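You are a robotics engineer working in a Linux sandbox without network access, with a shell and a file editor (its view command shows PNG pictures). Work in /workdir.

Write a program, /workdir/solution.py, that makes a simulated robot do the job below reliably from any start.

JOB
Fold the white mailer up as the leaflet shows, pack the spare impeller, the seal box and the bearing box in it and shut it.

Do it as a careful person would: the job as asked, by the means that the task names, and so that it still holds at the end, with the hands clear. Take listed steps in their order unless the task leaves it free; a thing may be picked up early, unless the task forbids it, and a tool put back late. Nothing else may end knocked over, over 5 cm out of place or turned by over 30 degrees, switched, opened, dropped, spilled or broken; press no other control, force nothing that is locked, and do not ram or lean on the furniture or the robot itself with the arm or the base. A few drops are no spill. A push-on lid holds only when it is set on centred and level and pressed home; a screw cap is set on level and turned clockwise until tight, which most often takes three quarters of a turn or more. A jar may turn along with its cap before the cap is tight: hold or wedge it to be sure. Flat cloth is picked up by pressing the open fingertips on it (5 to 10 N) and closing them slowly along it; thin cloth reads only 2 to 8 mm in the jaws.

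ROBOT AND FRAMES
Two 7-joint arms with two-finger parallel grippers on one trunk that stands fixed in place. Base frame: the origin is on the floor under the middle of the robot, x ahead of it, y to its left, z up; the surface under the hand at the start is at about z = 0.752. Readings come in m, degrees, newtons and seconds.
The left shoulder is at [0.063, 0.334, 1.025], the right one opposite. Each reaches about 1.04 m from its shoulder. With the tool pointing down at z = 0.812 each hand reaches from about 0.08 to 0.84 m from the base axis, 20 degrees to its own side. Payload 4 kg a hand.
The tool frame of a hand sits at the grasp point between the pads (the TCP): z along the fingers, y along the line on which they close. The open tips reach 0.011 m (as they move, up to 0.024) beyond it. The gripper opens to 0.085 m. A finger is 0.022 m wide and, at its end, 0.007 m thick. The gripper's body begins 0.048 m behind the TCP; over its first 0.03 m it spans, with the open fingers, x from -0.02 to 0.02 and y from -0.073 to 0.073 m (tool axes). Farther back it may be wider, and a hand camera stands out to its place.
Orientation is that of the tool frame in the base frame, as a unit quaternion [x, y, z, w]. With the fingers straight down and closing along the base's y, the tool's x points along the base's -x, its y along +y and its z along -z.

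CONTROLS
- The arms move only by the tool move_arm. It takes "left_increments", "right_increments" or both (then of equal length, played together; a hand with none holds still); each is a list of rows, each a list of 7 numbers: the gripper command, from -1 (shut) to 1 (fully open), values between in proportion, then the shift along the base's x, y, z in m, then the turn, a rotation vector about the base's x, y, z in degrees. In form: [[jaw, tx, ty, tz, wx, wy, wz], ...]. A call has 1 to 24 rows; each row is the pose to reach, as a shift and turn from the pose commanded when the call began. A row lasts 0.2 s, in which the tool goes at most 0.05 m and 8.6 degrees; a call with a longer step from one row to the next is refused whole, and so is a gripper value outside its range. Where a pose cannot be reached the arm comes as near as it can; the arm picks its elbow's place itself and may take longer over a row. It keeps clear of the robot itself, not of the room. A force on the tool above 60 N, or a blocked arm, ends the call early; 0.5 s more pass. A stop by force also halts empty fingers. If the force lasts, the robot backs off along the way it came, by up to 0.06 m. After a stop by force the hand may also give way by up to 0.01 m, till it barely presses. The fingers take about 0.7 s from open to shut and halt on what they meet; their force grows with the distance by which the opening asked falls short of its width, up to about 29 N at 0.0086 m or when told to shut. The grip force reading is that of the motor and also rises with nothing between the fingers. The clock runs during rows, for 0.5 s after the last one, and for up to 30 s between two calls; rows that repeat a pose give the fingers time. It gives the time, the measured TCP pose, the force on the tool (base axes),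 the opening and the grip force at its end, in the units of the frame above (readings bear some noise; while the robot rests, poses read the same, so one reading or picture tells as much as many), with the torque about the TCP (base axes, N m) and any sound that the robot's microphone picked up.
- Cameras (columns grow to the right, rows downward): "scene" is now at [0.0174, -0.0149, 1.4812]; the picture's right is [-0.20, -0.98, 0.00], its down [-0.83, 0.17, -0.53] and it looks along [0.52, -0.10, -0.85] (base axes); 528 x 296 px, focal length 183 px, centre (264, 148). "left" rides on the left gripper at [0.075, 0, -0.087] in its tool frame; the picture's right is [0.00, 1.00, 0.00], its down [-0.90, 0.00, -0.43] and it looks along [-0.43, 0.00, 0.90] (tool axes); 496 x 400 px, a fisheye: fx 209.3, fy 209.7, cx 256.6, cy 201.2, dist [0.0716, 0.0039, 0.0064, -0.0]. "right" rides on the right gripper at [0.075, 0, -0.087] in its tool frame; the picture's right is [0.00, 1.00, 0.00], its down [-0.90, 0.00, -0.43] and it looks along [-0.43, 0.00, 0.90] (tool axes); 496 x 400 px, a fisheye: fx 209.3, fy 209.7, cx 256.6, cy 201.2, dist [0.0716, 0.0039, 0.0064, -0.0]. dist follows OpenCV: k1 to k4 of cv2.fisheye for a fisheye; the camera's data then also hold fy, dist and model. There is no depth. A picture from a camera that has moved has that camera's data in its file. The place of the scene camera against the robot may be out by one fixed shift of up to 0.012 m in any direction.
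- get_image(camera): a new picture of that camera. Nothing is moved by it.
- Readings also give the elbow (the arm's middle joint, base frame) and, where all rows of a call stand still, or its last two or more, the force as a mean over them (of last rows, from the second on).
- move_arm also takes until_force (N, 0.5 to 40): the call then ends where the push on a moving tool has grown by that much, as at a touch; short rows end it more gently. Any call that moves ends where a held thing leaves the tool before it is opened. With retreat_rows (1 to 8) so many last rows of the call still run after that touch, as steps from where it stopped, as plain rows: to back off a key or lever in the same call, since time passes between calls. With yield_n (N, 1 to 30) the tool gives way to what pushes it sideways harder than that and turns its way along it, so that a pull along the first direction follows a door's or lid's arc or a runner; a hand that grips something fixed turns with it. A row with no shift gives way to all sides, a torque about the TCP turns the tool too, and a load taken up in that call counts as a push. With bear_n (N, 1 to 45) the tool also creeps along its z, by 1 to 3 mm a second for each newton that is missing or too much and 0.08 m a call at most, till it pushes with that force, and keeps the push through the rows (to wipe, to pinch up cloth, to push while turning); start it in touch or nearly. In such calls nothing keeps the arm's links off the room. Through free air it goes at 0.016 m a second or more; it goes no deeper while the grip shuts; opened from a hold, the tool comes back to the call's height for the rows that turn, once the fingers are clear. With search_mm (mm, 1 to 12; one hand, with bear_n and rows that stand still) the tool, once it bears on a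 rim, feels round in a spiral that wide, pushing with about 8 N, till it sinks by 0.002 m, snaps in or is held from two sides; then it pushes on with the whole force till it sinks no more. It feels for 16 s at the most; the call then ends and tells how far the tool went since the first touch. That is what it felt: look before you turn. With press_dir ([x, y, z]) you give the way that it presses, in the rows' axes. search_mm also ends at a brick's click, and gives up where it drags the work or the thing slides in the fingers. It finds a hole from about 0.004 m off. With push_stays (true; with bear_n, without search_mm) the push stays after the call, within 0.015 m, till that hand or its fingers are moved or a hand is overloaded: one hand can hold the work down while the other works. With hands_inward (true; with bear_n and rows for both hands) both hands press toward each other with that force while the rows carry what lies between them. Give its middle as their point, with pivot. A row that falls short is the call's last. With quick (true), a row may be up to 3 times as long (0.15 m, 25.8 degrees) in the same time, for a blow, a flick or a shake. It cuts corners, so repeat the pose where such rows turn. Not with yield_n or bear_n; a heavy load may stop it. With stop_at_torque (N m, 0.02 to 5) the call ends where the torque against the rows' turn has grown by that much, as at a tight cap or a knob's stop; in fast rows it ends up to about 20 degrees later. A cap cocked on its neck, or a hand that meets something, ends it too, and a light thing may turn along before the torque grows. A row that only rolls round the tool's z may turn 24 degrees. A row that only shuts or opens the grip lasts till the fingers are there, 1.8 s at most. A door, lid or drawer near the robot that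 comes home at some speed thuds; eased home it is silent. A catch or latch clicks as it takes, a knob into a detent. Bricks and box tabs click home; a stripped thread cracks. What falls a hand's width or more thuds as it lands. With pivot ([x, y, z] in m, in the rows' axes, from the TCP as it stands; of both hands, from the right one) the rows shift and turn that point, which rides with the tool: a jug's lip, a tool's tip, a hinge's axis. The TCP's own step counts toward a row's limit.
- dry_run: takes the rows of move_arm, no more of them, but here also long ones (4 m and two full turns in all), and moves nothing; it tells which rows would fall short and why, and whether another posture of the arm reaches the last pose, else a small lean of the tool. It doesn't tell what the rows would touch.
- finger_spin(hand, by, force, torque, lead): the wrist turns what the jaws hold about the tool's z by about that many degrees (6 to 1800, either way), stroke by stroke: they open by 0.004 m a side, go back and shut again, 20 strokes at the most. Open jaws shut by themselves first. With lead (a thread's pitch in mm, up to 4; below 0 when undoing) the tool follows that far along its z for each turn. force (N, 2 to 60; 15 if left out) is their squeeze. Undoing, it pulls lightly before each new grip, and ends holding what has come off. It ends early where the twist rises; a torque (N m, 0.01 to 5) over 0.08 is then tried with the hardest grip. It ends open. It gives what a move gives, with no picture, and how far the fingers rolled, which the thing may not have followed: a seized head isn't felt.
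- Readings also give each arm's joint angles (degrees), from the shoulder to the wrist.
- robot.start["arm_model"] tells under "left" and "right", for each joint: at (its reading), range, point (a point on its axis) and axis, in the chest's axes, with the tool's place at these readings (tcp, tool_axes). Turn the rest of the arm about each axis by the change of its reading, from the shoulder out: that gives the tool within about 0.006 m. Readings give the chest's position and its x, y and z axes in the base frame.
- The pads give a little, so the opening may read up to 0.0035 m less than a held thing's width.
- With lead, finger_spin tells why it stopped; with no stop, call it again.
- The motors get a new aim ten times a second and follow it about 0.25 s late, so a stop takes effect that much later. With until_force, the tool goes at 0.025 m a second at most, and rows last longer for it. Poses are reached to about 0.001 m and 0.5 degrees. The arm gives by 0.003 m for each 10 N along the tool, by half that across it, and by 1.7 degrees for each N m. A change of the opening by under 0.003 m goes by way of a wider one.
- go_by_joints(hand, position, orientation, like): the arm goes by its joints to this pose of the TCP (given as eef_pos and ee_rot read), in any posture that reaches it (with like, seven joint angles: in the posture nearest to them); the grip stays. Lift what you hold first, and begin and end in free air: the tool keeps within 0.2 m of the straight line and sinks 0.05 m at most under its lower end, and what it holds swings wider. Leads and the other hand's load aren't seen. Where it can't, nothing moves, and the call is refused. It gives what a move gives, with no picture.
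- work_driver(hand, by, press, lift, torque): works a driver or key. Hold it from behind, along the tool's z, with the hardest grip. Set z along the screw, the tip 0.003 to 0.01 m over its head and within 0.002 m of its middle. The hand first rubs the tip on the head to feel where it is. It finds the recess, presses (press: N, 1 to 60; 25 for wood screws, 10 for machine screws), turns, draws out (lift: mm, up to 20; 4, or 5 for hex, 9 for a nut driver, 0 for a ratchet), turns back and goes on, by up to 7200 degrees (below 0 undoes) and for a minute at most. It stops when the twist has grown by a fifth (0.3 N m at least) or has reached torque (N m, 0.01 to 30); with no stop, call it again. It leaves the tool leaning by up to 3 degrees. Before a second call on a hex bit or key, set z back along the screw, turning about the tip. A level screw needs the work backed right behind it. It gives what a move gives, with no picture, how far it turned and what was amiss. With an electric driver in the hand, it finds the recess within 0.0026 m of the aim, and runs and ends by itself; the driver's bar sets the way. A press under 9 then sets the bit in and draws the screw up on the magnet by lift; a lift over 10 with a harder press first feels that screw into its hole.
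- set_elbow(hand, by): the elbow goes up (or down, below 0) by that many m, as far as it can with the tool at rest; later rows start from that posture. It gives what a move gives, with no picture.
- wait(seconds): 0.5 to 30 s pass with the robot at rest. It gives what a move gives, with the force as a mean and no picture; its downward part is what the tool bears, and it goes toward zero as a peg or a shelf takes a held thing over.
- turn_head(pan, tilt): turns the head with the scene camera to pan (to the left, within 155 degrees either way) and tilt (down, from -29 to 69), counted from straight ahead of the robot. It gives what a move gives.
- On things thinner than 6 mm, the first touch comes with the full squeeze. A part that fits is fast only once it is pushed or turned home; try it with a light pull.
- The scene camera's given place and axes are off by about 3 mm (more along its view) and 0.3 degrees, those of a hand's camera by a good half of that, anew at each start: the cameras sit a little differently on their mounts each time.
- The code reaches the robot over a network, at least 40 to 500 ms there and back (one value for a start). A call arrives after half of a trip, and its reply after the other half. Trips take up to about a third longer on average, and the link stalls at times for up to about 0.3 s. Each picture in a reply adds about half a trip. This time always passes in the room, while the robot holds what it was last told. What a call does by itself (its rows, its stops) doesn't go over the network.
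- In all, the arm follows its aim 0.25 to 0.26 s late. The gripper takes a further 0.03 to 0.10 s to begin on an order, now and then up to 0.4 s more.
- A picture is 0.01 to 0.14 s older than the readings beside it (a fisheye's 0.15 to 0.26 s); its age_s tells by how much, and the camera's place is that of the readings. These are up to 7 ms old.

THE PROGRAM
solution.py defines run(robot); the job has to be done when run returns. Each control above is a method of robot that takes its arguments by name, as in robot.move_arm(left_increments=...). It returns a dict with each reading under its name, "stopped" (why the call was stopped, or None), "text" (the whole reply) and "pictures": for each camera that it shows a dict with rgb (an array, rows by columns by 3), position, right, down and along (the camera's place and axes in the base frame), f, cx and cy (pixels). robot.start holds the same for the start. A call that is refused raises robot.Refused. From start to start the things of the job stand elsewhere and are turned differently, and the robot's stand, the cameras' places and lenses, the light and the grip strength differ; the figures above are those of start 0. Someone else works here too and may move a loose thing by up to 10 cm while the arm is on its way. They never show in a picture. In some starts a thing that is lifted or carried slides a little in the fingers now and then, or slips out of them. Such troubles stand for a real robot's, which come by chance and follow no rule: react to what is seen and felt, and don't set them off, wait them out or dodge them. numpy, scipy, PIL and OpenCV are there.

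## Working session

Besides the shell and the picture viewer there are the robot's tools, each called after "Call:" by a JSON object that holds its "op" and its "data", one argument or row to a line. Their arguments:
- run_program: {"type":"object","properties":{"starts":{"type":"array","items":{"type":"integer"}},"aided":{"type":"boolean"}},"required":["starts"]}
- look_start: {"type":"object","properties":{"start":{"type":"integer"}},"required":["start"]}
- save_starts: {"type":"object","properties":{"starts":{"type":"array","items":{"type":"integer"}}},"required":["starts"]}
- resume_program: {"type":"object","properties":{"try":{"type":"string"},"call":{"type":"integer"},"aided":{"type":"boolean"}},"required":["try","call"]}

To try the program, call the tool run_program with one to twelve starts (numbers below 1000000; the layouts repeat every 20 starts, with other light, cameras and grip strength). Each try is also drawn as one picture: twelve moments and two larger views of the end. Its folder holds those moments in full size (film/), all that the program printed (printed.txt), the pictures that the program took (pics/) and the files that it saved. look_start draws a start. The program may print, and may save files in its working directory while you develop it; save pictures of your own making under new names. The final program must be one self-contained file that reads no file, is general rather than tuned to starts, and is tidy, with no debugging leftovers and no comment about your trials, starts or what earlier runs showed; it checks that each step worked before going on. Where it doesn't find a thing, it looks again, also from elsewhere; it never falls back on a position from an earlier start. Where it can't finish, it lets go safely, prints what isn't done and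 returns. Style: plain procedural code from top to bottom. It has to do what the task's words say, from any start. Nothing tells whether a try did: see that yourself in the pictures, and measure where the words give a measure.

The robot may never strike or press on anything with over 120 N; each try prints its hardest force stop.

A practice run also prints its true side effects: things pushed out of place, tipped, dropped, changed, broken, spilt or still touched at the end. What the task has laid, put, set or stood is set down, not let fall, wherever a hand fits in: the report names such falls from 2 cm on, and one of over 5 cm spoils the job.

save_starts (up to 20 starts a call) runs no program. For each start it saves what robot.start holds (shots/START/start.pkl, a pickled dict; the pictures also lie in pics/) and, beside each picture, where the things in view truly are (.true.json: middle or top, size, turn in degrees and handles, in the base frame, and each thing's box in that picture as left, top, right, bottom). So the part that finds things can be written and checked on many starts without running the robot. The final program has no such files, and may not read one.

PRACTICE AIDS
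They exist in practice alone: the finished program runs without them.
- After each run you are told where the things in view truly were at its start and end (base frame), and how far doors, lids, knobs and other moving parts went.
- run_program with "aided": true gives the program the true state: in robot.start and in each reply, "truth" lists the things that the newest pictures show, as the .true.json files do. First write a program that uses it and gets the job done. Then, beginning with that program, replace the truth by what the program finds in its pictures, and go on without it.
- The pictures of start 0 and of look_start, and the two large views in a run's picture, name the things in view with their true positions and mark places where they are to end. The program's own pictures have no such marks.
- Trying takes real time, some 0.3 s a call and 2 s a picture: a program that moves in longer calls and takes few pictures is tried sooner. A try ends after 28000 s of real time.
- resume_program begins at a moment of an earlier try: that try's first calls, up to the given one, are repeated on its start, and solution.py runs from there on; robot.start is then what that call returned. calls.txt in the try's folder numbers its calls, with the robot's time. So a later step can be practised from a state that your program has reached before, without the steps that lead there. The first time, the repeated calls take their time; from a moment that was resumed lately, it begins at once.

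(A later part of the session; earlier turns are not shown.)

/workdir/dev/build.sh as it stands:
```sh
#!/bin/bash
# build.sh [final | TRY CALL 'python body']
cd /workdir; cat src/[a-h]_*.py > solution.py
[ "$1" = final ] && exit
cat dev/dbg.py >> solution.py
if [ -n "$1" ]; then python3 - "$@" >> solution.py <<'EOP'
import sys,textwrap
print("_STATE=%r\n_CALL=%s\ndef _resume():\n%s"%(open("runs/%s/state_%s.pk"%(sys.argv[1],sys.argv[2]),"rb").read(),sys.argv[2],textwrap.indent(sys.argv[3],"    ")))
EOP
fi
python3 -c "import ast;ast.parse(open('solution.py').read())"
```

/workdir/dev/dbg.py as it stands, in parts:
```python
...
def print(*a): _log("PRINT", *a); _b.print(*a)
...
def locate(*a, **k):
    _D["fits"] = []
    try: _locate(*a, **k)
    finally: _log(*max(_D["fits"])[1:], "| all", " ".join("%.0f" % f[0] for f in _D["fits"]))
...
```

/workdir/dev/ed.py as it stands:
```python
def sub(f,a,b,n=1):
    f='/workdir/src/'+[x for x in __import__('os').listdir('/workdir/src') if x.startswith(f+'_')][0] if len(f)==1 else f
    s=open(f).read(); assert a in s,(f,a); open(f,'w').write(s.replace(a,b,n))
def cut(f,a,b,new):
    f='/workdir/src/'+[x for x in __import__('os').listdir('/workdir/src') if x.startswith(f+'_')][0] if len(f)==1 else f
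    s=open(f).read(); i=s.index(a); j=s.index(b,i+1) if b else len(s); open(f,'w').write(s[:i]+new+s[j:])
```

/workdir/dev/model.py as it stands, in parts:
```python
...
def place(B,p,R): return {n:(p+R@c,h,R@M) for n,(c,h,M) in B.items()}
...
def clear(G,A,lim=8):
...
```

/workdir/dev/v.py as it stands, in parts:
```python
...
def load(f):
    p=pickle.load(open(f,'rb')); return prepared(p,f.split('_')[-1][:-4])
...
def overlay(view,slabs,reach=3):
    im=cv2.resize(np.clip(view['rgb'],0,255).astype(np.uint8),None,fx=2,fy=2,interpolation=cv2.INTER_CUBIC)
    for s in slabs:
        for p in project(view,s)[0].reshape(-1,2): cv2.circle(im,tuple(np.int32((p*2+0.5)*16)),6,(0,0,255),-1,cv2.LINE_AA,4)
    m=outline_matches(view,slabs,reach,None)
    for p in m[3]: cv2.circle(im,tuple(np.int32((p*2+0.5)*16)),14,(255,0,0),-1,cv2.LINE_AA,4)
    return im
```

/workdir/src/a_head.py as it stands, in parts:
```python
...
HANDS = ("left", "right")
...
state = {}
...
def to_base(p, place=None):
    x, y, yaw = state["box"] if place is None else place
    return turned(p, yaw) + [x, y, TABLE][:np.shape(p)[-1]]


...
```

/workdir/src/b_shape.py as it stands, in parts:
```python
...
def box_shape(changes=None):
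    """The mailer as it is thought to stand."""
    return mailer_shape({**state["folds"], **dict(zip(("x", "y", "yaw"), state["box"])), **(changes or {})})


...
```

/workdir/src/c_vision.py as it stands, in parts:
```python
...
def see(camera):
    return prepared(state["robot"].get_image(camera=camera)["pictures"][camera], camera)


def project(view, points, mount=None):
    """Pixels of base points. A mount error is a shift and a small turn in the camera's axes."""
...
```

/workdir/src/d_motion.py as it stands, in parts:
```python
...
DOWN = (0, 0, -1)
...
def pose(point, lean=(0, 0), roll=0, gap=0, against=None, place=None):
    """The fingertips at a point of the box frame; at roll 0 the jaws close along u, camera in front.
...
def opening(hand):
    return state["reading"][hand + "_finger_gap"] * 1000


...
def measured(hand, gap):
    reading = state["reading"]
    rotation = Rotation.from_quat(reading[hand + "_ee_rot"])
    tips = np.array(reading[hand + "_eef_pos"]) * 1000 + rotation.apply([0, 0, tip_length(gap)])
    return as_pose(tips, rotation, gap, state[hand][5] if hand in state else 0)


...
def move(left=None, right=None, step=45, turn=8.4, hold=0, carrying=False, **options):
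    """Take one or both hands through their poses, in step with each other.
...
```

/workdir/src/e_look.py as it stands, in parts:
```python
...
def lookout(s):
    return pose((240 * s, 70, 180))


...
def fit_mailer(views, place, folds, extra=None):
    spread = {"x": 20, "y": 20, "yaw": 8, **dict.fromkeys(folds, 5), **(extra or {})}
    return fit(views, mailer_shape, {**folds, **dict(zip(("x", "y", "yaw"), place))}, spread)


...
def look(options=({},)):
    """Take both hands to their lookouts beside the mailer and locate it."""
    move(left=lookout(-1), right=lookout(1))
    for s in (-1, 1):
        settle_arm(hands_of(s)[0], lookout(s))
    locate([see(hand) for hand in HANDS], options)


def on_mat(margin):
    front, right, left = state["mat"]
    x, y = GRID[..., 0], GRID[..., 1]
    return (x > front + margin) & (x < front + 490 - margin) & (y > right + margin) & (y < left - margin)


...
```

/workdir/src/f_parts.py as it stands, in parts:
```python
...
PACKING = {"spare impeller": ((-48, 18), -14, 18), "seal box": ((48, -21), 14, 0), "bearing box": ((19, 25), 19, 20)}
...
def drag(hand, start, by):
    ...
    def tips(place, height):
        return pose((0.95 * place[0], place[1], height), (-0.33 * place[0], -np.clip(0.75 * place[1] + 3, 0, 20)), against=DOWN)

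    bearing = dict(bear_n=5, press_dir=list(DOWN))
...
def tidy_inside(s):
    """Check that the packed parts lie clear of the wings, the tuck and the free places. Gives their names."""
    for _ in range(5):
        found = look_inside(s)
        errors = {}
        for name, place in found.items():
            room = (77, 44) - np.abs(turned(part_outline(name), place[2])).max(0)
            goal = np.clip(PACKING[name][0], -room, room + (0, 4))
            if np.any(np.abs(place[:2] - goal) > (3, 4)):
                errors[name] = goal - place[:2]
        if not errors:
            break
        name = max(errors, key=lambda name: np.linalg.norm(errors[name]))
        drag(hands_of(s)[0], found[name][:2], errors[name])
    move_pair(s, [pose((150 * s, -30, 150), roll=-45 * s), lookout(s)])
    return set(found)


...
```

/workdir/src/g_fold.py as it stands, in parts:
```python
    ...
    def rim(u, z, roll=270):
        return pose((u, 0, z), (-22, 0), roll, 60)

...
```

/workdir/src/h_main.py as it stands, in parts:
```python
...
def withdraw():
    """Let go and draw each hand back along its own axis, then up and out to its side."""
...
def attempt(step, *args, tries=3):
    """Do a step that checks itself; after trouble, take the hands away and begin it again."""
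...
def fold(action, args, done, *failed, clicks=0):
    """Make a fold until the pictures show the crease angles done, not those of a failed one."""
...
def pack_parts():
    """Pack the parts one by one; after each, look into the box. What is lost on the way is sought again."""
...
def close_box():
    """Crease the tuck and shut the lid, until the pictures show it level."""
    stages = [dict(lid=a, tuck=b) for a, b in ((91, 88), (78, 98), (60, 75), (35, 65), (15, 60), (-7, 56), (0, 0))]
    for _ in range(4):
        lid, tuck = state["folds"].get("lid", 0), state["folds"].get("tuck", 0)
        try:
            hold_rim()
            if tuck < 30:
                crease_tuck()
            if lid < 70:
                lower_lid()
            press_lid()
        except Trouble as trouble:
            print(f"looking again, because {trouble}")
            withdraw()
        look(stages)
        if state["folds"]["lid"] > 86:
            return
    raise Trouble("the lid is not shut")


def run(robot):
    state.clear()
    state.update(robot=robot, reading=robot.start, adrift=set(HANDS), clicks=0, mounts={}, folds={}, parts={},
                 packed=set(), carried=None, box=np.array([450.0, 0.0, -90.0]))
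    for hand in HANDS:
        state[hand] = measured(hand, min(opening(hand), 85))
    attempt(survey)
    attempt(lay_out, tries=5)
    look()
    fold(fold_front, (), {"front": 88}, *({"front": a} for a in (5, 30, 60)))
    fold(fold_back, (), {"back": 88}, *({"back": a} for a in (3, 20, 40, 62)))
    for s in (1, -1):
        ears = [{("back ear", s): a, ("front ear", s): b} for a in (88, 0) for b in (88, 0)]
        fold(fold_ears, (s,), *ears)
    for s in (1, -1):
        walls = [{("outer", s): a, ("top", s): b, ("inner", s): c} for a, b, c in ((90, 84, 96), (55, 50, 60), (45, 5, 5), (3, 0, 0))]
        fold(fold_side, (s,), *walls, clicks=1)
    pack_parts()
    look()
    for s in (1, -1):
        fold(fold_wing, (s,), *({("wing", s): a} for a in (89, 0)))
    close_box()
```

```bash
cd /workdir && grep -n "drag\|== pack\|tidy" runs/044_start4/log.txt | cut -c1-200 | head -60; cat dev/v.py
```

```text
238:== pack('spare impeller',) @212 bw=83 fw=90 lbe=89 lfe=90 liw=97 llw=1 low=90 lwt=82 lid=1 rfe=90 tf=1 row=90 rbe=89 riw=93 rwt=86 rlw=1
269:== drag @239 bw=83 fw=90 lbe=89 lfe=90 liw=97 llw=1 low=90 lwt=82 lid=1 rfe=90 tf=1 row=90 rbe=89 riw=93 rwt=86 rlw=1
270:#240 506s drag:858  L(-45,21,46)F(-0,0,1)
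271:#241 508s drag:859  L(-45,21,22)F(-1,-1,0) STOP stopped in row 6 (left hand): the force on the tool changed by as much as was asked; the commanded pose now lies on the row's line, as far along as 
272:#242 510s drag:860  L(-45,22,22)F(-0,-1,5)
273:#243 511s drag:861  L(-46,17,21)F(1,1,4)
274:#244 513s drag:862  L(-46,17,55)F(0,-0,0)
275:#245 514s drag:863  L(-46,18,119)F(0,0,1)
278:== drag @247 bw=83 fw=90 lbe=89 lfe=90 liw=97 llw=1 low=90 lwt=82 lid=1 rfe=90 tf=1 row=90 rbe=89 riw=93 rwt=86 rlw=1
279:#248 522s drag:858  L(-44,23,47)F(1,1,0)
280:#249 524s drag:859  L(-44,23,22)F(0,-1,0) | imp=(-48,22,11)y-178 STOP stopped in row 6 (left hand): the force on the tool changed by as much as was asked; the commanded pose now lies on the row's 
281:#250 526s drag:860  L(-44,23,23)F(-1,-1,6)
282:#251 527s drag:861  L(-46,16,20)F(1,-0,1)
283:#252 528s drag:862  L(-47,16,54)F(-1,-0,0)
284:#253 529s drag:863  L(-45,17,120)F(-0,-0,-0)
287:== drag @255 bw=83 fw=90 lbe=89 lfe=90 liw=97 llw=1 low=90 lwt=82 lid=1 rfe=90 tf=1 row=90 rbe=89 riw=93 rwt=86 rlw=1
288:#256 537s drag:858  L(-43,24,47)F(-1,-1,0)
289:#257 540s drag:859  L(-44,23,22)F(-0,-1,0) STOP stopped in row 6 (left hand): the force on the tool changed by as much as was asked; the commanded pose now lies on the row's line, as far along as 
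290:#258 541s drag:860  L(-44,24,22)F(-1,-2,6)
291:#259 542s drag:861  L(-44,17,20)F(1,0,2)
292:#260 544s drag:862  L(-45,15,55)F(0,-1,0)
293:#261 545s drag:863  L(-46,18,120)F(-1,0,-1)
296:== drag @263 bw=83 fw=90 lbe=89 lfe=90 liw=97 llw=1 low=90 lwt=82 lid=1 rfe=90 tf=1 row=90 rbe=89 riw=93 rwt=86 rlw=1
297:#264 553s drag:858  L(-44,24,46)F(-1,-0,-0)
298:#265 555s drag:859  L(-45,23,23)F(-0,-1,2) STOP stopped in row 6 (left hand): the force on the tool changed by as much as was asked; the commanded pose now lies on the row's line, as far along as 
299:#266 557s drag:860  L(-45,24,23)F(-1,-1,5)
300:#267 558s drag:861  L(-45,18,21)F(1,0,2)
301:#268 559s drag:862  L(-47,17,54)F(-0,0,0)
302:#269 560s drag:863  L(-44,18,122)F(-1,0,-0)
305:== drag @271 bw=83 fw=90 lbe=89 lfe=90 liw=97 llw=1 low=90 lwt=82 lid=1 rfe=90 tf=1 row=90 rbe=89 riw=93 rwt=86 rlw=1
306:#272 568s drag:858  L(-42,24,48)F(-0,-1,-0)
307:#273 571s drag:859  L(-43,23,22)F(-1,-0,1) STOP stopped in row 6 (left hand): the force on the tool changed by as much as was asked; the commanded pose now lies on the row's line, as far along as 
308:#274 572s drag:860  L(-43,24,22)F(0,-1,5)
309:#275 574s drag:861  L(-43,18,20)F(1,-0,2)
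310:#276 574s drag:862  L(-44,17,55)F(0,-0,1)
311:#277 576s drag:863  L(-46,19,120)F(0,0,-1)
312:#278 579s tidy_inside:880  L(-240,70,181)F(1,0,1)
313:== pack('seal box',) @278 bw=83 fw=90 lbe=89 lfe=90 liw=97 llw=1 low=90 lwt=82 lid=1 rfe=90 tf=1 row=90 rbe=89 riw=93 rwt=86 rlw=1
344:== drag @305 bw=83 fw=90 lbe=89 lfe=90 liw=97 llw=1 low=90 lwt=82 lid=1 rfe=90 tf=1 row=90 rbe=89 riw=93 rwt=86 rlw=1
345:#306 629s drag:858  L(-46,23,47)F(1,0,-0)
346:#307 632s drag:859  L(-45,23,22)F(1,-1,-0) STOP stopped in row 6 (left hand): the force on the tool changed by as much as was asked; the commanded pose now lies on the row's line, as far along as 
347:#308 633s drag:860  L(-45,23,22)F(-1,-3,5)
348:#309 634s drag:861  L(-45,17,20)F(1,1,3)
349:#310 636s drag:862  L(-45,16,55)F(-1,-0,0) | imp=(-49,22,11)y-178
350:#311 637s drag:863  L(-47,18,119)F(0,0,-1)
353:== drag @313 bw=83 fw=90 lbe=89 lfe=90 liw=97 llw=1 low=90 lwt=82 lid=1 rfe=90 tf=1 row=90 rbe=89 riw=93 rwt=86 rlw=1
354:#314 645s drag:858  L(-46,24,46)F(-0,0,-0)
355:#315 648s drag:859  L(-46,22,22)F(0,-1,-0) STOP stopped in row 6 (left hand): the force on the tool changed by as much as was asked; the commanded pose now lies on the row's line, as far along as 
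356:#316 649s drag:860  L(-46,23,23)F(-1,-1,4)
357:#317 650s drag:861  L(-45,17,20)F(0,0,2)
358:#318 651s drag:862  L(-48,16,55)F(-0,-1,2)
359:#319 653s drag:863  L(-43,18,119)F(1,-0,-0)
362:== drag @321 bw=83 fw=90 lbe=89 lfe=90 liw=97 llw=1 low=90 lwt=82 lid=1 rfe=90 tf=1 row=90 rbe=89 riw=93 rwt=86 rlw=1
363:#322 661s drag:858  L(-43,25,46)F(-1,0,0)
364:#323 663s drag:859  L(-43,24,22)F(0,-0,0) STOP stopped in row 6 (left hand): the force on the tool changed by as much as was asked; the commanded pose now lies on the row's line, as far along as t
365:#324 665s drag:860  L(-43,24,22)F(-1,-1,5)
366:#325 666s drag:861  L(-43,18,20)F(1,-0,1)
367:#326 667s drag:862  L(-44,19,54)F(1,0,-0)
368:#327 668s drag:863  L(-46,17,120)F(0,0,0)
371:== drag @329 bw=83 fw=90 lbe=89 lfe=90 liw=97 llw=1 low=90 lwt=82 lid=1 rfe=90 tf=1 row=90 rbe=89 riw=93 rwt=86 rlw=1
import pickle, glob, time, numpy as np, cv2
for f in ('a_head','b_shape','c_vision'): exec(open(f'/workdir/src/{f}.py').read())
np.set_printoptions(precision=2,suppress=True,linewidth=160)
state['mounts']={}
def load(f):
    p=pickle.load(open(f,'rb')); return prepared(p,f.split('_')[-1][:-4])
def tr(v,n='white mailer'):
    for t in v['truth'] or []:
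        if t['name']==n: return np.r_[np.array(t['centre'][:2])*1000,t['yaw']]
def overlay(view,slabs,reach=3):
    im=cv2.resize(np.clip(view['rgb'],0,255).astype(np.uint8),None,fx=2,fy=2,interpolation=cv2.INTER_CUBIC)
    for s in slabs:
        for p in project(view,s)[0].reshape(-1,2): cv2.circle(im,tuple(np.int32((p*2+0.5)*16)),6,(0,0,255),-1,cv2.LINE_AA,4)
    m=outline_matches(view,slabs,reach,None)
    for p in m[3]: cv2.circle(im,tuple(np.int32((p*2+0.5)*16)),14,(255,0,0),-1,cv2.LINE_AA,4)
    return im
```

```bash
cd /workdir && cat > /tmp/lid1.py <<'E'
exec(open('/workdir/dev/v.py').read())
from PIL import Image
ims=[]
for f in ('063_look_left.pkl','064_look_right.pkl'):
    v=load('runs/044_start10/'+f); state.update(v['state'])
    print(state['folds'])
    sl=box_shape({'lid':91,'tuck':88})
    raw=cv2.resize(np.clip(v['rgb'],0,255).astype(np.uint8),None,fx=2,fy=2,interpolation=cv2.INTER_CUBIC)
    im=overlay(v,sl)
    c=project(v,to_base((0,0,40))[None])[0]*2
    x,y=int(c[0]),int(c[1])
    ims.append(np.hstack([raw[y-130:y+130,x-150:x+150],im[y-130:y+130,x-150:x+150]]))
Image.fromarray(cv2.resize(np.vstack(ims),None,fx=2,fy=2)).save('/tmp/a.png')
E
python3 /tmp/lid1.py
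```

```text
{'front': np.float64(89.90948049806232), 'back': 91, ('back ear', 1): np.int64(87), ('front ear', 1): np.int64(78), ('back ear', -1): np.int64(81), ('front ear', -1): np.int64(90), ('outer', 1): np.float64(89.98246468110078), ('top', 1): np.float64(84.05725678392382), ('inner', 1): np.float64(96.0), ('outer', -1): np.float64(90.27742812648783), ('top', -1): np.float64(84.0618065037345), ('inner', -1): np.float64(96.0), ('wing', 1): np.int64(87), ('wing', -1): np.int64(87), 'lid': np.float64(80.43891971945318), 'tuck': np.float64(85.9014500698891)}
{'front': np.float64(89.90948049806232), 'back': 91, ('back ear', 1): np.int64(87), ('front ear', 1): np.int64(78), ('back ear', -1): np.int64(81), ('front ear', -1): np.int64(90), ('outer', 1): np.float64(89.98246468110078), ('top', 1): np.float64(84.05725678392382), ('inner', 1): np.float64(96.0), ('outer', -1): np.float64(90.27742812648783), ('top', -1): np.float64(84.0618065037345), ('inner', -1): np.float64(96.0), ('wing', 1): np.int64(87), ('wing', -1): np.int64(87), 'lid': np.float64(80.43891971945318), 'tuck': np.float64(85.9014500698891)}Traceback (most recent call last):
  File "/tmp/lid1.py", line 13, in <module>
    Image.fromarray(cv2.resize(np.vstack(ims),None,fx=2,fy=2)).save('/tmp/a.png')
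                               ~~~~~~~~~^^^^^
    return _nx.concatenate(arrs, 0, dtype=dtype, casting=casting)
           ~~~~~~~~~~~~~~~^^^^^^^^^^^^^^^^^^^^^^^^^^^^^^^^^^^^^^^
ValueError: all the input array dimensions except for the concatenation axis must match exactly, but along dimension 1, the array at index 0 has size 600 and the array at index 1 has size 578
```

View /tmp/a.png

```text
The path /tmp/a.png does not exist. Please provide a valid path.
```

```bash
cd /workdir && cat > /tmp/lid1.py <<'E'
exec(open('/workdir/dev/v.py').read())
from PIL import Image
ims=[]
for f in ('063_look_left.pkl','064_look_right.pkl'):
    v=load('runs/044_start10/'+f); state.update(v['state'])
    sl=box_shape({'lid':91,'tuck':88})
    raw=cv2.resize(np.clip(v['rgb'],0,255).astype(np.uint8),None,fx=2,fy=2,interpolation=cv2.INTER_CUBIC)
    im=overlay(v,sl)
    c=project(v,to_base((0,0,40))[None])[0]*2
    cr=lambda a: cv2.getRectSubPix(a,(280,280),(float(c[0]),float(c[1])))
    ims.append(np.hstack([cr(raw),cr(im)]))
Image.fromarray(cv2.resize(np.vstack(ims),None,fx=2,fy=2)).save('/tmp/a.png')
E
python3 /tmp/lid1.py
```

```text
(no output)
```

View /tmp/a.png

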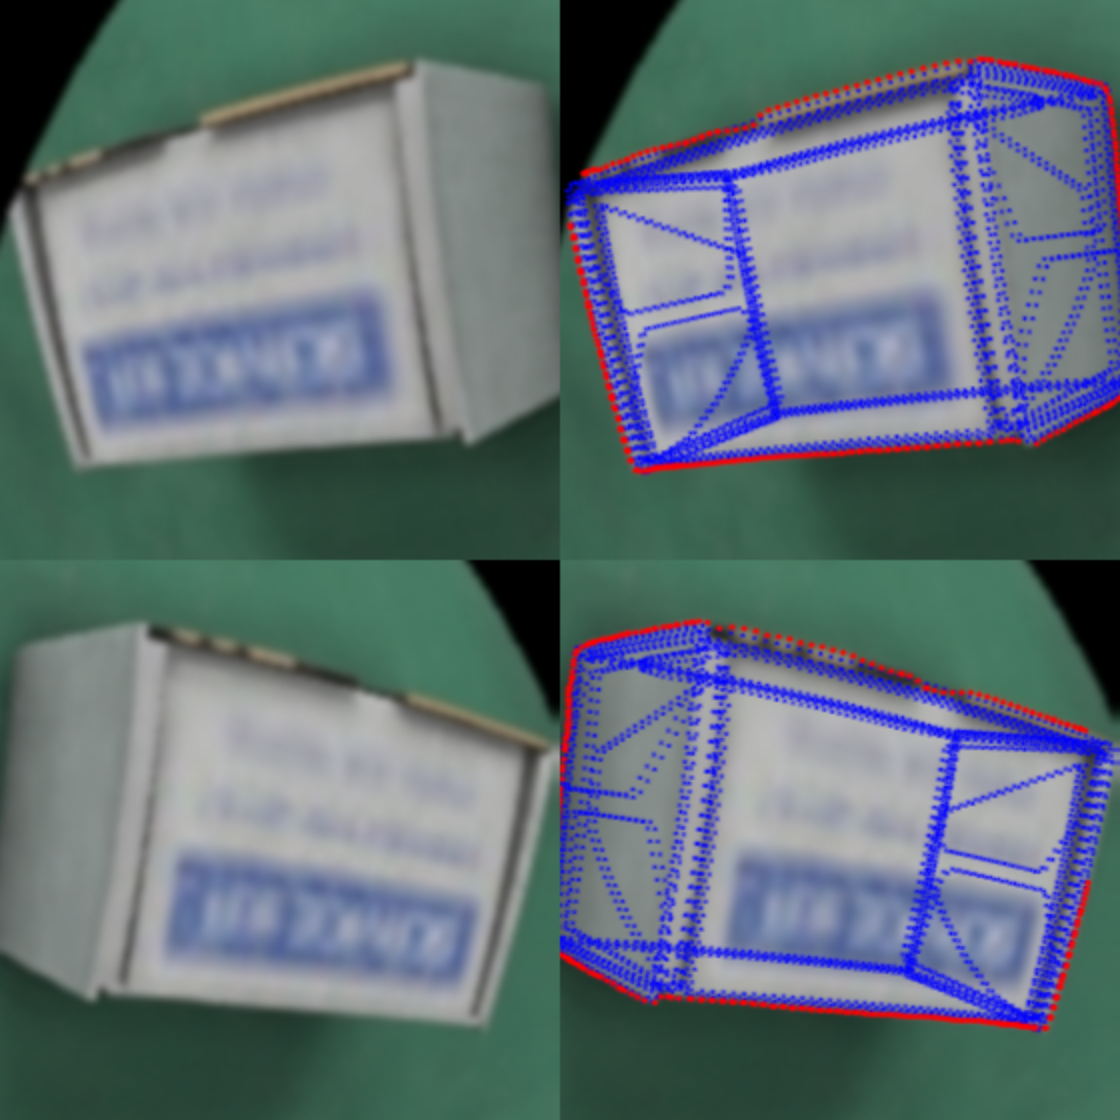

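```bash
cd /workdir && sed -n '/== hold_rim/,/== press_lid() @339/p' runs/044_start10/log.txt | cut -c1-180 | head -60; ls runs/044_start4/*lookinside* | head -3; cat > /tmp/i.py <<'E'
exec(open('/workdir/dev/v.py').read())
from PIL import Image
fs=sorted(glob.glob('runs/044_start4/*lookinside*'))
ims=[pickle.load(open(f,'rb'))['rgb'] for f in (fs[0],fs[-1])]
Image.fromarray(cv2.resize(np.hstack(ims),None,fx=1.5,fy=1.5,interpolation=cv2.INTER_CUBIC)).save('/tmp/a.png')
E
python3 /tmp/i.py
```

```text
== hold_rim() @312 bw=89 lbe=90 liw=93 llw=90 low=90 lwt=87 lid=1 rbe=90 riw=94 rwt=85 lfe=90 rlw=89 row=90 rfe=90 fw=90
#313 585s hold_rim:1182  L(-204,0,200)F(-0,0,-1)g59.6
#314 589s hold_rim:1182  L(-98,1,83)F(0,-0,0)g59.6
#315 590s hold_rim:1183  L(-98,1,75)F(0,-3,22)g61.9
== crease_tuck() @315 bw=89 lbe=90 liw=93 llw=90 low=90 lwt=87 lid=1 rbe=90 riw=94 rwt=85 lfe=90 rlw=89 row=90 rfe=90 fw=90
#316 594s crease_tuck:1194  L(-97,1,75)F(-1,-1,25)g61.9 R(5,51,212)F(0,0,1)g50.2
#317 595s crease_tuck:1195  L(-97,1,75)F(-1,-2,25)g61.9 R(5,51,213)F(0,1,-0)g2.7
#318 602s crease_tuck:1196  L(-98,1,75)F(-1,-2,24)g61.9 R(5,84,166)F(-1,2,9)g3.1 | bw=83 lid=-29 imp=(-48,21,11)y-179 tf=111
#319 603s crease_tuck:1196  L(-98,1,75)F(-0,-2,25)g61.9 R(5,85,166)F(-1,2,9)g3.1 | imp=(-48,21,11)y180
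#320 604s crease_tuck:1197  L(-98,1,75)F(-1,-2,25)g61.9 R(4,48,196)F(-2,2,3)g3.0 | lid=-3 tf=64
#321 606s crease_tuck:1199  L(-98,1,75)F(-1,-2,25)g61.9 R(5,48,194)F(0,-1,-0)g40.1 | lid=-9 tf=62
#322 609s crease_tuck:1200  L(-98,1,75)F(-0,-2,24)g61.9 R(20,-0,280)F(-1,1,1)g70.4 | bea=(20,27,11)y180
== lower_lid() @322 bw=83 lbe=90 liw=93 llw=90 low=90 lwt=87 lid=-9 rbe=90 riw=94 rwt=85 tf=62 lfe=90 rlw=89 row=90 rfe=90 fw=90
#323 610s lower_lid:1219  L(-98,1,75)F(-2,-2,24)g61.9 R(10,120,245)F(-0,1,0)g70.4
#324 616s lower_lid:1220  L(-98,1,74)F(-1,-3,24)g61.9 R(10,7,146)F(1,0,3)g44.7 | bw=91 lid=17 tf=111
#325 617s lower_lid:1220  L(-98,1,74)F(0,-3,24)g61.9 R(10,7,146)F(-0,-1,3)g44.7
#326 621s lower_lid:1223  L(-98,1,74)F(-1,-3,24)g61.9 R(9,-24,94)F(-1,2,4)g44.5 | lid=70 tf=106
== press_lid() @326 bw=91 lbe=90 liw=93 llw=90 low=90 lwt=87 lid=70 rbe=90 riw=94 rwt=85 tf=106 lfe=90 rlw=89 row=90 rfe=90 fw=90
#327 626s press_lid:1236  L(-98,1,74)F(-1,-2,23)g61.9 R(10,-55,75)F(1,1,6)g67.2 | fw=89 lid=92 tf=88
#328 627s press_lid:1238  L(-98,1,74)F(-1,-2,25)g61.9 R(10,-57,132)F(-0,-0,-0)g66.7
#329 628s press_lid:1239  L(-112,0,94)F(0,1,-0)g59.8 STOP stopped in row 1 (left hand): the held thing left the tool; the commanded pose is now the measured one
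#330 629s press_lid:1239  L(-113,2,110)F(-1,1,0)g59.8
#331 635s look:661  L(-206,51,160)F(1,0,-0)g16.5 R(177,35,167)F(-1,-0,-0)g18.5 | riw=95
#332 638s look:661  L(-240,70,181)F(0,0,-1) R(239,71,181)F(1,-0,-0)
#333 640s look:663 J L(-241,70,180)F(1,1,0)
#334 642s look:663 J R(240,70,180)F(0,0,0)
#335 0s look:664 get_image
#336 0s look:664 get_image
   FIT (395.6,2.2,-89.9) err(0.6,0.2,0.1) 816 0.88 rwing=87 lwing=87 lid=81 tuck=86 | all 720 625 367 398 530 536 541
== hold_rim() @336 bw=91 lbe=90 liw=93 llw=90 low=90 lwt=87 lid=92 rbe=90 riw=95 rwt=85 tf=88 lfe=90 rlw=89 row=90 rfe=90 fw=89
#337 651s hold_rim:1182  L(-203,1,200)F(-0,1,-0)g60.6
#338 655s hold_rim:1182  L(-99,0,83)F(-0,1,-0)g60.6
#339 656s hold_rim:1183  L(-99,1,75)F(-0,-2,22)g62.6
== press_lid() @339 bw=91 lbe=90 liw=93 llw=90 low=90 lwt=87 lid=92 rbe=90 riw=95 rwt=85 tf=88 lfe=90 rlw=89 row=90 rfe=90 fw=89
== hold_rim() @350 bw=91 lbe=90 liw=93 llw=90 low=90 lwt=87 lid=92 rbe=90 riw=95 rwt=85 tf=88 lfe=90 rlw=89 row=90 rfe=90 fw=89
#351 691s hold_rim:1182  L(-203,1,200)F(0,-0,-0)g60.4
#352 695s hold_rim:1182  L(-99,0,82)F(-0,0,-0)g60.1
#353 696s hold_rim:1183  L(-98,0,75)F(0,-4,23)g62.0
== press_lid() @353 bw=91 lbe=90 liw=93 llw=90 low=90 lwt=87 lid=92 rbe=90 riw=95 rwt=85 tf=88 lfe=90 rlw=89 row=90 rfe=90 fw=89
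#354 700s press_lid:1235  L(-98,0,75)F(-1,-3,25)g62.0 R(9,-34,105)F(1,1,0)g60.6 | mai=(-0,0,1)y-0
#355 705s press_lid:1236  L(-98,0,75)F(-1,-3,25)g62.0 R(10,-55,75)F(1,1,7)g66.3 | imp=(-49,21,11)y180
#356 706s press_lid:1238  L(-98,1,75)F(-2,-4,26)g62.0 R(10,-57,131)F(-0,0,0)g65.3
#357 708s press_lid:1239  L(-110,-1,89)F(-0,-0,0)g60.3 STOP stopped in row 1 (left hand): the held thing left the tool; the commanded pose is now the measured one
#358 708s press_lid:1239  L(-114,1,109)F(-0,-0,-0)g60.0
#359 714s look:661  L(-205,51,161)F(0,0,-1)g16.6 R(177,35,167)F(1,0,-0)g18.3
#360 717s look:661  L(-239,70,180)F(1,-1,-0) R(240,70,180)F(1,-1,1)
#361 719s look:663 J L(-240,71,180)F(-0,-0,-0)
#362 720s look:663 J R(239,70,180)F(1,-0,-1)
#363 0s look:664 get_image
#364 0s look:664 get_image
   FIT (396.0,1.9,-90.0) err(0.0,-0.1,0.0) 823 0.89 rwing=87 lwing=87 lid=80 tuck=86 | all 734 616 366 414 541 546 538
== hold_rim() @364 bw=91 lbe=90 liw=93 llw=90 low=90 lwt=87 lid=92 rbe=90 riw=95 rwt=85 tf=88 lfe=90 rlw=89 row=90 rfe=90 fw=89
#365 730s hold_rim:1182  L(-203,1,199)F(0,0,-0)g60.0
#366 734s hold_rim:1182  L(-98,1,82)F(-1,-1,-0)g60.0
#367 735s hold_rim:1183  L(-98,1,75)F(-1,-3,23)g61.9
== press_lid() @367 bw=91 lbe=90 liw=93 llw=90 low=90 lwt=87 lid=92 rbe=90 riw=95 rwt=85 tf=88 lfe=90 rlw=89 row=90 rfe=90 fw=89
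#368 739s press_lid:1235  L(-98,1,75)F(0,-4,25)g61.9 R(10,-34,105)F(0,0,0)g60.8
#369 744s press_lid:1236  L(-98,1,75)F(0,-2,25)g61.9 R(10,-55,75)F(1,1,6)g66.3 | bea=(19,26,11)y179
#370 745s press_lid:1238  L(-98,1,75)F(-1,-2,26)g61.9 R(9,-57,132)F(-0,0,-1)g65.5
#371 746s press_lid:1239  L(-112,2,96)F(-0,-0,-0)g60.3 STOP stopped in row 1 (left hand): the held thing left the tool; the commanded pose is now the measured one
runs/044_start4/042_lookinside_left.pkl
runs/044_start4/043_lookinside_left.pkl
runs/044_start4/044_lookinside_left.pkl
```

View /tmp/a.png

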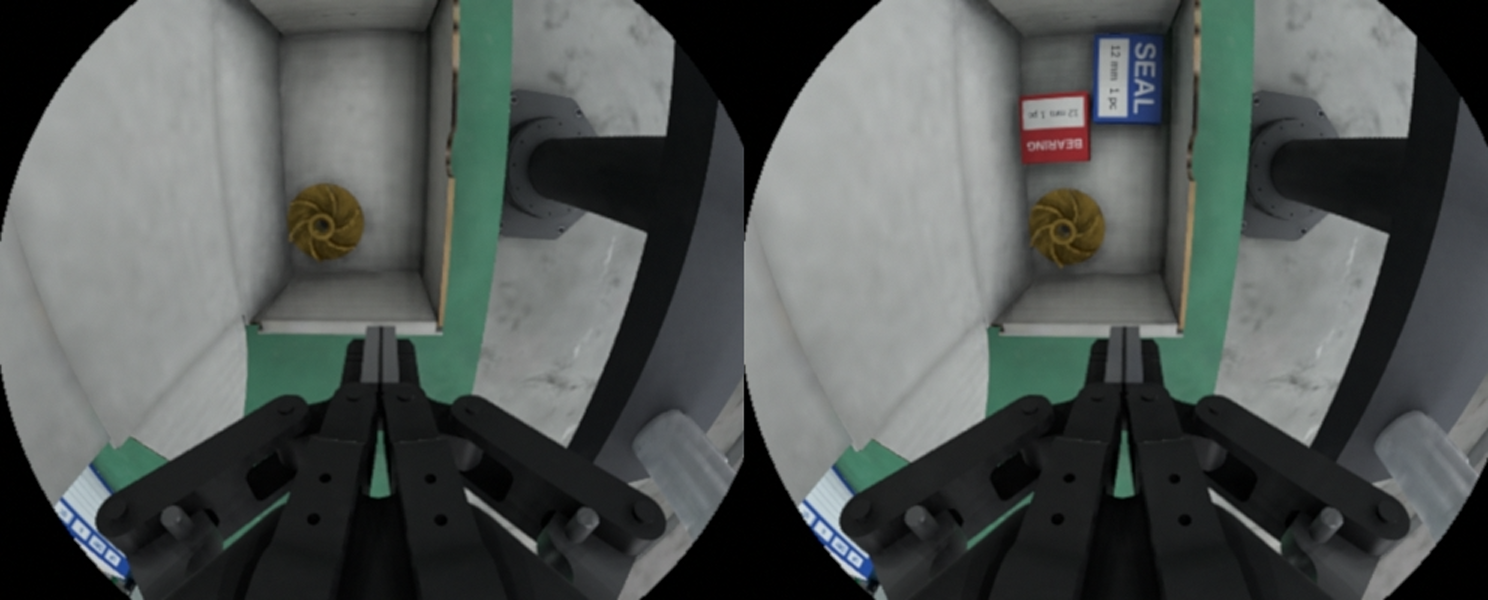

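```bash
cd /workdir && python3 - <<'E'
exec(open('dev/ed.py').read())
sub('f','''        return pose((0.95 * place[0], place[1], height), (-0.33 * place[0], -np.clip(0.75 * place[1] + 3, 0, 20)), against=DOWN)
''','''        lean = np.array([-0.35 * place[0], -np.clip(0.75 * place[1] + 3, 0, 20)])
        lowest = np.clip(lean, (-5, -9), (5, 0))
        return pose((*(place - lowest), height), lean, against=DOWN)
''')
sub('f','''            goal = np.clip(PACKING[name][0], -room, room + (0, 4))
            if np.any(np.abs(place[:2] - goal) > (3, 4)):
                errors[name] = goal - place[:2]
''','''            error = np.clip(PACKING[name][0], -room, room + (0, 4)) - place[:2]
            if PACKING[name][0][1] > 0:
                error[1] = max(error[1], 0)
            if np.any(np.abs(error) > 4):
                errors[name] = error
''')
sub('e','''def on_mat(margin):''','''def look_level(options):
    """Locate the mailer in pictures from its two sides, taken from just above its rim."""
    move(left=pose((-210, 60, 80), (-50, 0)), right=pose((210, 60, 80), (50, 0)), hold=2)
    locate([see(hand) for hand in HANDS], options)
    move(left=lookout(-1), right=lookout(1))


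def on_mat(margin):''')
E
dev/build.sh 044_start10 326 'def on_lid(lid, r, gap, lean=0):
    finger = (WALL_V - r * cosd(lid) + HALF * sind(lid), RIM + r * sind(lid) + HALF * cosd(lid))
    return jaws(finger - np.array([cosd(lean), -sind(lean)]) * gap / 2, gap, lean)
stages = [dict(lid=a, tuck=b) for a, b in ((91, 88), (78, 98), (60, 75), (35, 65), (15, 60), (-7, 56), (0, 0))]
for k, a in enumerate((12, 6, 2, -6)):
    if k:
        hold_rim()
        move(right=[on_lid(80, 75, 60) + [0, -120, 0, 0, 0, 0, 0], on_lid(45, 75, 60), on_lid(25, 62, 60)])
        move(right=[on_lid(12, 64, 66, -4), on_lid(min(10,a), 70, 66), on_lid(a, 75, 66)], step=4, hold=5)
    else: move(right=[on_lid(14, 58, 60, -8), on_lid(12, 64, 66, -4)], step=4, hold=3)
    move(right=shifted("right", (0, 0, 60)))
    release("left", (-15, 0, 35))
    state["folds"]["back"] = 91
    look(stages)
    look_level(stages)
'
```

```text
(no output)
```

Call:
{"op": "resume_program", "data": {
  "try": "044_start10",
  "call": 326,
  "aided": true
}}

```text
start 10: the program ran to its end; ended at 793 s after 68 calls; force stops 0; side effects: none; picture: runs/045_start10/film.png
truly, at the start (base frame, m): white mailer middle [0.38, 0.057, 0.753], turned -81.0 degrees; spare impeller middle [0.453, 0.419, 0.76], turned 121.0 degrees; white mailer inside top [0.384, 0.057, 0.755], turned -81.0 degrees; seal box middle [0.3, -0.147, 0.76], turned -68.0 degrees; bearing box middle [0.473, -0.325, 0.76], turned 37.0 degrees; white mailer left lid wing middle [0.535, 0.193, 0.753], turned to 0.0 degrees (shut 90.0, open 0.0); white mailer left back ear middle [0.448, 0.182, 0.753], turned to 0.0 degrees (shut 90.0, open 0.0); white mailer left wall top middle [0.352, 0.226, 0.753], turned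 to 0.0 degrees (shut 90.0, open 0.0); white mailer left outer wall middle [0.359, 0.186, 0.753], turned to -0.0 degrees (shut 90.0, open 0.0); white mailer left inner wall middle [0.346, 0.266, 0.753], turned to 0.0 degrees (shut 90.0, open 0.0); white mailer lid middle [0.554, 0.085, 0.753], turned to -0.0 degrees (shut 90.0, open 0.0); white mailer back wall middle [0.468, 0.071, 0.753], turned to -0.0 degrees (shut 90.0, open 0.0); white mailer right inner wall middle [0.414, -0.152, 0.753], turned to 0.0 degrees (shut 90.0, open 0.0); white mailer right wall top middle [0.408, -0.113, 0.753], turned to 0.0 degrees (shut 90.0, open 0.0); white mailer right back ear middle [0.485, -0.04, 0.753], turned to 0.0 degrees (shut 90.0, open 0.0); white mailer tuck flap middle [0.637, 0.099, 0.753], turned to -0.0 degrees (shut 90.0, open 0.0)
truly, at the end (base frame, m): white mailer middle [0.392, 0.001, 0.753], turned -90.0 degrees; white mailer left wall top middle [0.392, 0.091, 0.829], turned to 86.4 degrees (shut 90.0, open 0.0); white mailer right wall top middle [0.391, -0.09, 0.829], turned to 86.9 degrees (shut 90.0, open 0.0); white mailer left outer wall middle [0.392, 0.094, 0.791], turned to 89.6 degrees (shut 90.0, open 0.0); white mailer right outer wall middle [0.391, -0.093, 0.791], turned to 89.6 degrees (shut 90.0, open 0.0); white mailer right lid wing middle [0.394, -0.081, 0.799], turned to 90.2 degrees (shut 90.0, open 0.0); white mailer left inner wall middle [0.392, 0.087, 0.792], turned to 93.0 degrees (shut 90.0, open 0.0); white mailer right inner wall middle [0.391, -0.086, 0.792], turned to 92.5 degrees (shut 90.0, open 0.0); white mailer lid middle [0.392, 0.001, 0.826], turned to 91.6 degrees (shut 90.0, open 0.0); white mailer back wall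 middle [0.442, 0.0, 0.791], turned to 91.0 degrees (shut 90.0, open 0.0); white mailer tuck flap middle [0.343, 0.001, 0.79], turned to 88.0 degrees (shut 90.0, open 0.0); white mailer front wall middle [0.34, 0.001, 0.791], turned to 89.3 degrees (shut 90.0, open 0.0); leaflet middle [0.805, 0.032, 0.885], turned -89.0 degrees
truly, parts that move: white mailer left lid wing turns from 90 (shut) to 0 (open) degrees: 0 at the start, 0 to 159.9 on the way, 90.2 at the end; white mailer left back ear turns from 90 (shut) to 0 (open) degrees: 0 at the start, -27.8 to 155.7 on the way, 89.5 at the end; white mailer left wall top turns from 90 (shut) to 0 (open) degrees: 0 at the start, 0 to 92.3 on the way, 86.4 at the end; white mailer left outer wall turns from 90 (shut) to 0 (open) degrees: -0 at the start, -0.1 to 90.3 on the way, 89.6 at the end; white mailer left inner wall turns from 90 (shut) to 0 (open) degrees: 0 at the start, 0 to 110.5 on the way, 93 at the end; white mailer lid turns from 90 (shut) to 0 (open) degrees: -0 at the start, -31.7 to 91.6 on the way, 91.6 at the end; white mailer back wall turns from 90 (shut) to 0 (open) degrees: -0 at the start, -0 to 148 on the way, 91 at the end; white mailer right inner wall turns from 90 (shut) to 0 (open) degrees: 0 at the start, 0 to 110.2 on the way, 92.5 at the end
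```

```bash
cd /workdir && grep -v "^#.*get_image\|hold_rim:" runs/045_start10/log.txt | grep "FIT\|lid=\|level" | cut -c1-170; cat > /tmp/lid1.py <<'E'
exec(open('/workdir/dev/v.py').read())
from PIL import Image
ims=[]
fs=sorted(glob.glob('runs/045_start10/*looklevel*'))
for f in fs:
    v=load(f); state.update(v['state'])
    raw=np.clip(v['rgb'],0,255).astype(np.uint8)
    c=project(v,to_base((0,0,40))[None])[0]
    ims.append(cv2.resize(cv2.getRectSubPix(raw,(190,190),(float(c[0]),float(c[1]))),None,fx=1.6,fy=1.6,interpolation=cv2.INTER_CUBIC))
Image.fromarray(np.vstack([np.hstack(ims[0::2]),np.hstack(ims[1::2])])).save('/tmp/a.png')
E
python3 /tmp/lid1.py
```

```text
#327 623s _resume:1486  L(-98,1,74)F(-2,-3,23)g62.1 R(10,-43,90)F(0,1,1)g66.8 | bea=(20,23,11)y180 fw=90 lbe=90 lfe=90 liw=93 llw=90 low=90 lwt=86 lid=74 rlw=90 rwt=87 se
   FIT (391.3,1.3,-90.0) err(0.3,0.3,-0.0) 828 0.93 rwing=87 lwing=87 lid=76 tuck=90 | all 772 766 420 412 539 549 538
#337 646s look_level:669  L(-209,60,80)F(-0,0,1) R(210,61,81)F(0,-1,-1)
   FIT (391.1,1.0,-90.0) err(0.1,0.0,0.0) 615 0.96 rwing=87 lwing=87 lid=74 tuck=94 | all 592 580 377 451 239 218 246
#340 653s look_level:671  L(-241,69,180)F(0,-0,0) R(240,70,180)F(0,-0,-1)
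== hold_rim() @340 fw=90 lbe=90 lfe=90 liw=93 llw=90 low=90 lwt=86 lid=74 rlw=90 rwt=87 tf=103 bw=91 rbe=90 rfe=90 riw=93 row=90
#345 671s _resume:1485  L(-98,0,74)F(-2,-3,26)g61.4 R(11,-56,87)F(-1,-0,0)g67.0 | lid=83 imp=(-49,22,11)y-179 tf=96
   FIT (391.6,1.2,-90.0) err(0.6,0.2,-0.0) 870 0.93 rwing=87 lwing=87 lid=82 tuck=84 | all 813 678 364 396 531 530 544
#355 693s look_level:669  L(-210,60,81)F(-0,-1,-0) R(210,60,80)F(-1,0,0)
   FIT (391.3,1.0,-90.2) err(0.3,0.0,-0.2) 803 0.98 rwing=87 lwing=87 lid=82 tuck=89 | all 785 765 402 461 260 223 256
#358 699s look_level:671  L(-240,71,180)F(0,1,0) R(240,70,180)F(-0,-0,-1)
== hold_rim() @358 fw=90 lbe=90 lfe=90 liw=93 llw=90 low=90 lwt=86 lid=83 rlw=90 rwt=87 tf=96 bw=91 rbe=90 rfe=90 riw=93 row=90
#363 718s _resume:1485  L(-98,1,75)F(-1,-3,26)g61.5 R(10,-56,82)F(-0,-0,0)g66.7 | fw=89 lid=87 tf=93
   FIT (391.6,1.0,-90.1) err(0.6,0.0,-0.1) 860 0.93 rwing=87 lwing=87 lid=81 tuck=85 | all 798 679 359 404 544 530 534
#373 740s look_level:669  L(-209,60,81)F(-1,-0,0) R(210,59,80)F(0,0,-0)
   FIT (391.4,0.7,-90.2) err(0.4,-0.3,-0.2) 914 0.98 rwing=87 lwing=87 lid=85 tuck=87 | all 896 836 421 510 306 389 348
#376 746s look_level:671  L(-239,70,180)F(0,0,0) R(240,71,181)F(-0,0,-0)
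== hold_rim() @376 fw=89 lbe=90 lfe=90 liw=93 llw=90 low=90 lwt=86 lid=87 rlw=90 rwt=87 tf=93 bw=91 rbe=90 rfe=90 riw=93 row=90
#381 765s _resume:1485  L(-98,0,74)F(-3,-3,24)g62.4 R(10,-53,75)F(2,5,7)g67.8 | bea=(19,27,11)y179 lid=92 tf=88
   FIT (391.8,0.9,-90.1) err(-0.2,-0.1,-0.1) 833 0.91 rwing=87 lwing=87 lid=80 tuck=86 | all 754 631 361 408 534 544 550
#391 787s look_level:669  L(-209,60,81)F(1,0,0) R(210,59,80)F(0,-1,-0)
   FIT (391.5,0.5,-90.2) err(-0.5,-0.5,-0.2) 911 0.93 rwing=87 lwing=87 lid=85 tuck=87 | all 849 744 431 517 322 408 358
#394 793s look_level:671  L(-240,70,180)F(-0,0,-0) R(240,70,180)F(-0,-0,0)
== END fw=89 lbe=90 lfe=90 liw=93 llw=90 low=90 lwt=86 lid=92 rlw=90 rwt=87 tf=88 bw=91 rbe=90 rfe=90 riw=93 row=90
```

View /tmp/a.png

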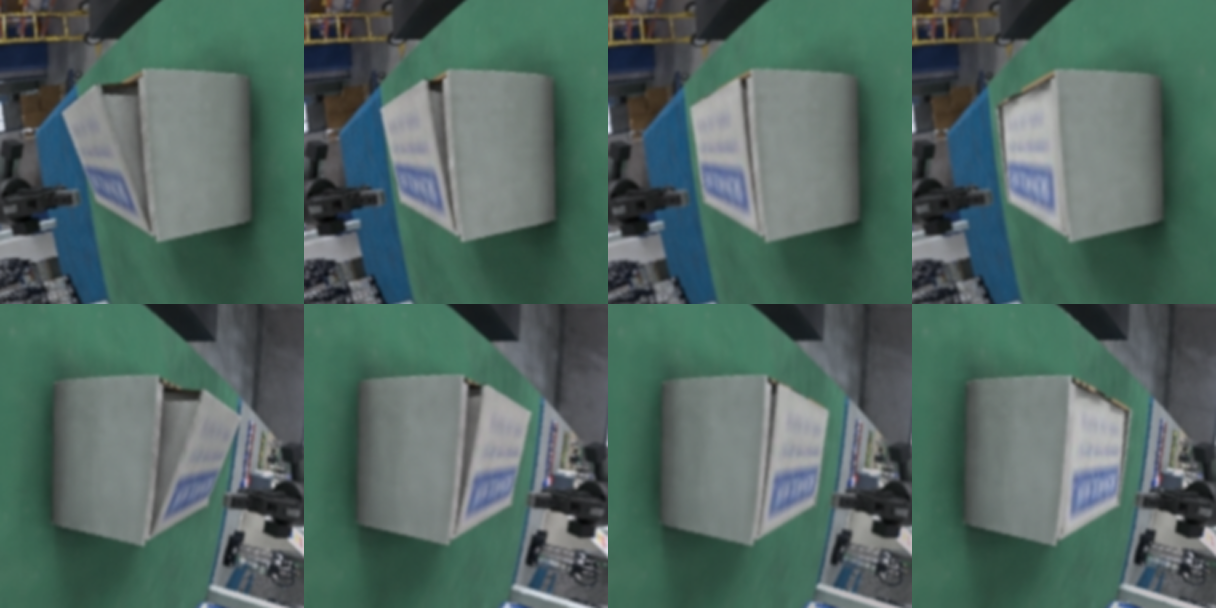

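```bash
cd /workdir && cat > /tmp/lid2.py <<'E'
exec(open('/workdir/dev/v.py').read())
exec(open('/workdir/src/d_motion.py').read()); exec(open('/workdir/src/e_look.py').read())
for pat in ('looklevel','look_'):
  fs=sorted(glob.glob('runs/045_start10/*_%s*'%pat))
  for a,b in zip(fs[::2],fs[1::2]):
    vs=[load(a),load(b)]; state.update(vs[0]['state'])
    t=[x['now'] for x in vs[0]['truth'] if x['name'].endswith(' lid')]
    out=[]
    for lid in (91,86,82,78,74,68):
        v,c,s=fit_mailer(vs,state['box'],{**state['folds'],'lid':lid,'tuck':88+(91-lid)*0.8},{'lid':0.05,'back':0.3})
        out.append("%d:%d/%.2f"%(lid,c,s))
    print(pat,t,*out)
E
python3 /tmp/lid2.py
```

```text
looklevel [] 91:496/0.87 86:540/0.83 82:524/0.74 78:525/0.80 74:611/0.98 68:525/0.90
looklevel [] 91:576/0.86 86:685/0.83 82:774/0.98 78:581/0.80 74:534/0.77 68:506/0.80
looklevel [] 91:718/0.99 86:939/1.01 82:742/0.89 78:525/0.72 74:510/0.72 68:509/0.81
looklevel [] 91:753/0.96 86:925/0.95 82:700/0.80 78:535/0.70 74:518/0.71 68:515/0.79
look_ [] 91:546/0.88 86:685/0.91 82:696/0.89 78:704/0.90 74:709/0.92 68:765/0.91
look_ [] 91:580/0.90 86:775/0.93 82:868/0.94 78:840/0.92 74:808/0.91 68:773/0.93
look_ [] 91:592/0.91 86:749/0.93 82:872/0.93 78:845/0.92 74:812/0.91 68:763/0.91
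look_ [] 91:583/0.91 86:758/0.91 82:830/0.90 78:818/0.90 74:791/0.89 68:728/0.87
```

```bash
cd /workdir && python3 - <<'E'
exec(open('dev/ed.py').read())
cut('e','def look_level','def on_mat','''def lid_is_level():
    """Whether pictures from just above the rim fit the lid better shut than ajar."""
    move(left=pose((-210, 60, 80), (-50, 0)), right=pose((210, 60, 80), (50, 0)), hold=2)
    views = [see(hand) for hand in HANDS]
    move(left=lookout(-1), right=lookout(1))
    scores = [np.prod(fit_mailer(views, state["box"], {**state["folds"], "lid": lid, "tuck": 161 - 0.8 * lid},
                                 {"lid": 0.05, "back": 0.3})[1:]) for lid in (91, 81, 77, 73)]
    return np.argmax(scores) == 0


''')
sub('h','if state["folds"]["lid"] > 86:','if state["folds"]["lid"] > 74 and lid_is_level():')
cut('h','def run(robot):',None,'''def do_job(undone):
    """All the steps in the leaflet's order; each is struck off the list once it is seen to hold."""
    attempt(survey)
    attempt(lay_out, tries=5)
    look()
    fold(fold_front, (), {"front": 88}, *({"front": a} for a in (5, 30, 60)))
    fold(fold_back, (), {"back": 88}, *({"back": a} for a in (3, 20, 40, 62)))
    undone.remove("front and back walls")
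    for s in (1, -1):
        ears = [{("back ear", s): a, ("front ear", s): b} for a in (88, 0) for b in (88, 0)]
        fold(fold_ears, (s,), *ears)
    undone.remove("ears")
    for s in (1, -1):
        walls = [{("outer", s): a, ("top", s): b, ("inner", s): c}
                 for a, b, c in ((90, 84, 96), (55, 50, 60), (45, 5, 5), (3, 0, 0))]
        fold(fold_side, (s,), *walls, clicks=1)
    undone.remove("side walls")
    pack_parts()
    undone.remove("packing")
    look()
    for s in (1, -1):
        fold(fold_wing, (s,), *({("wing", s): a} for a in (89, 0)))
    undone.remove("wings")
    close_box()


def run(robot):
    state.clear()
    state.update(robot=robot, reading=robot.start, adrift=set(HANDS), clicks=0, mounts={}, folds={}, parts={},
                 packed=set(), carried=None, box=np.array([450.0, 0.0, -90.0]))
    for hand in HANDS:
        state[hand] = measured(hand, min(opening(hand), 85))
    undone = ["front and back walls", "ears", "side walls", "packing", "wings", "lid"]
    try:
        do_job(undone)
        print("the mailer is folded, packed and shut")
    except (Trouble, robot.Refused) as trouble:
        print(f"stopped, because {trouble}; not done: {', '.join(undone)}")
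        try:
            withdraw()
        except (Trouble, robot.Refused) as trouble:
            print(f"the hands could not be drawn clear, because {trouble}")
''')
E
dev/build.sh 044_start4 239 'for by in ((0,-12),(15,0),(0,-20),(-15,0),(10,25),(-12,6)):
    p = look_inside(-1)["spare impeller"]
    print("at", p[:2].round(1), "want", (p[:2]+by).round(1))
    drag("left", p[:2], np.array(by,float))
print(look_inside(-1))
'
```

```text
(no output)
```

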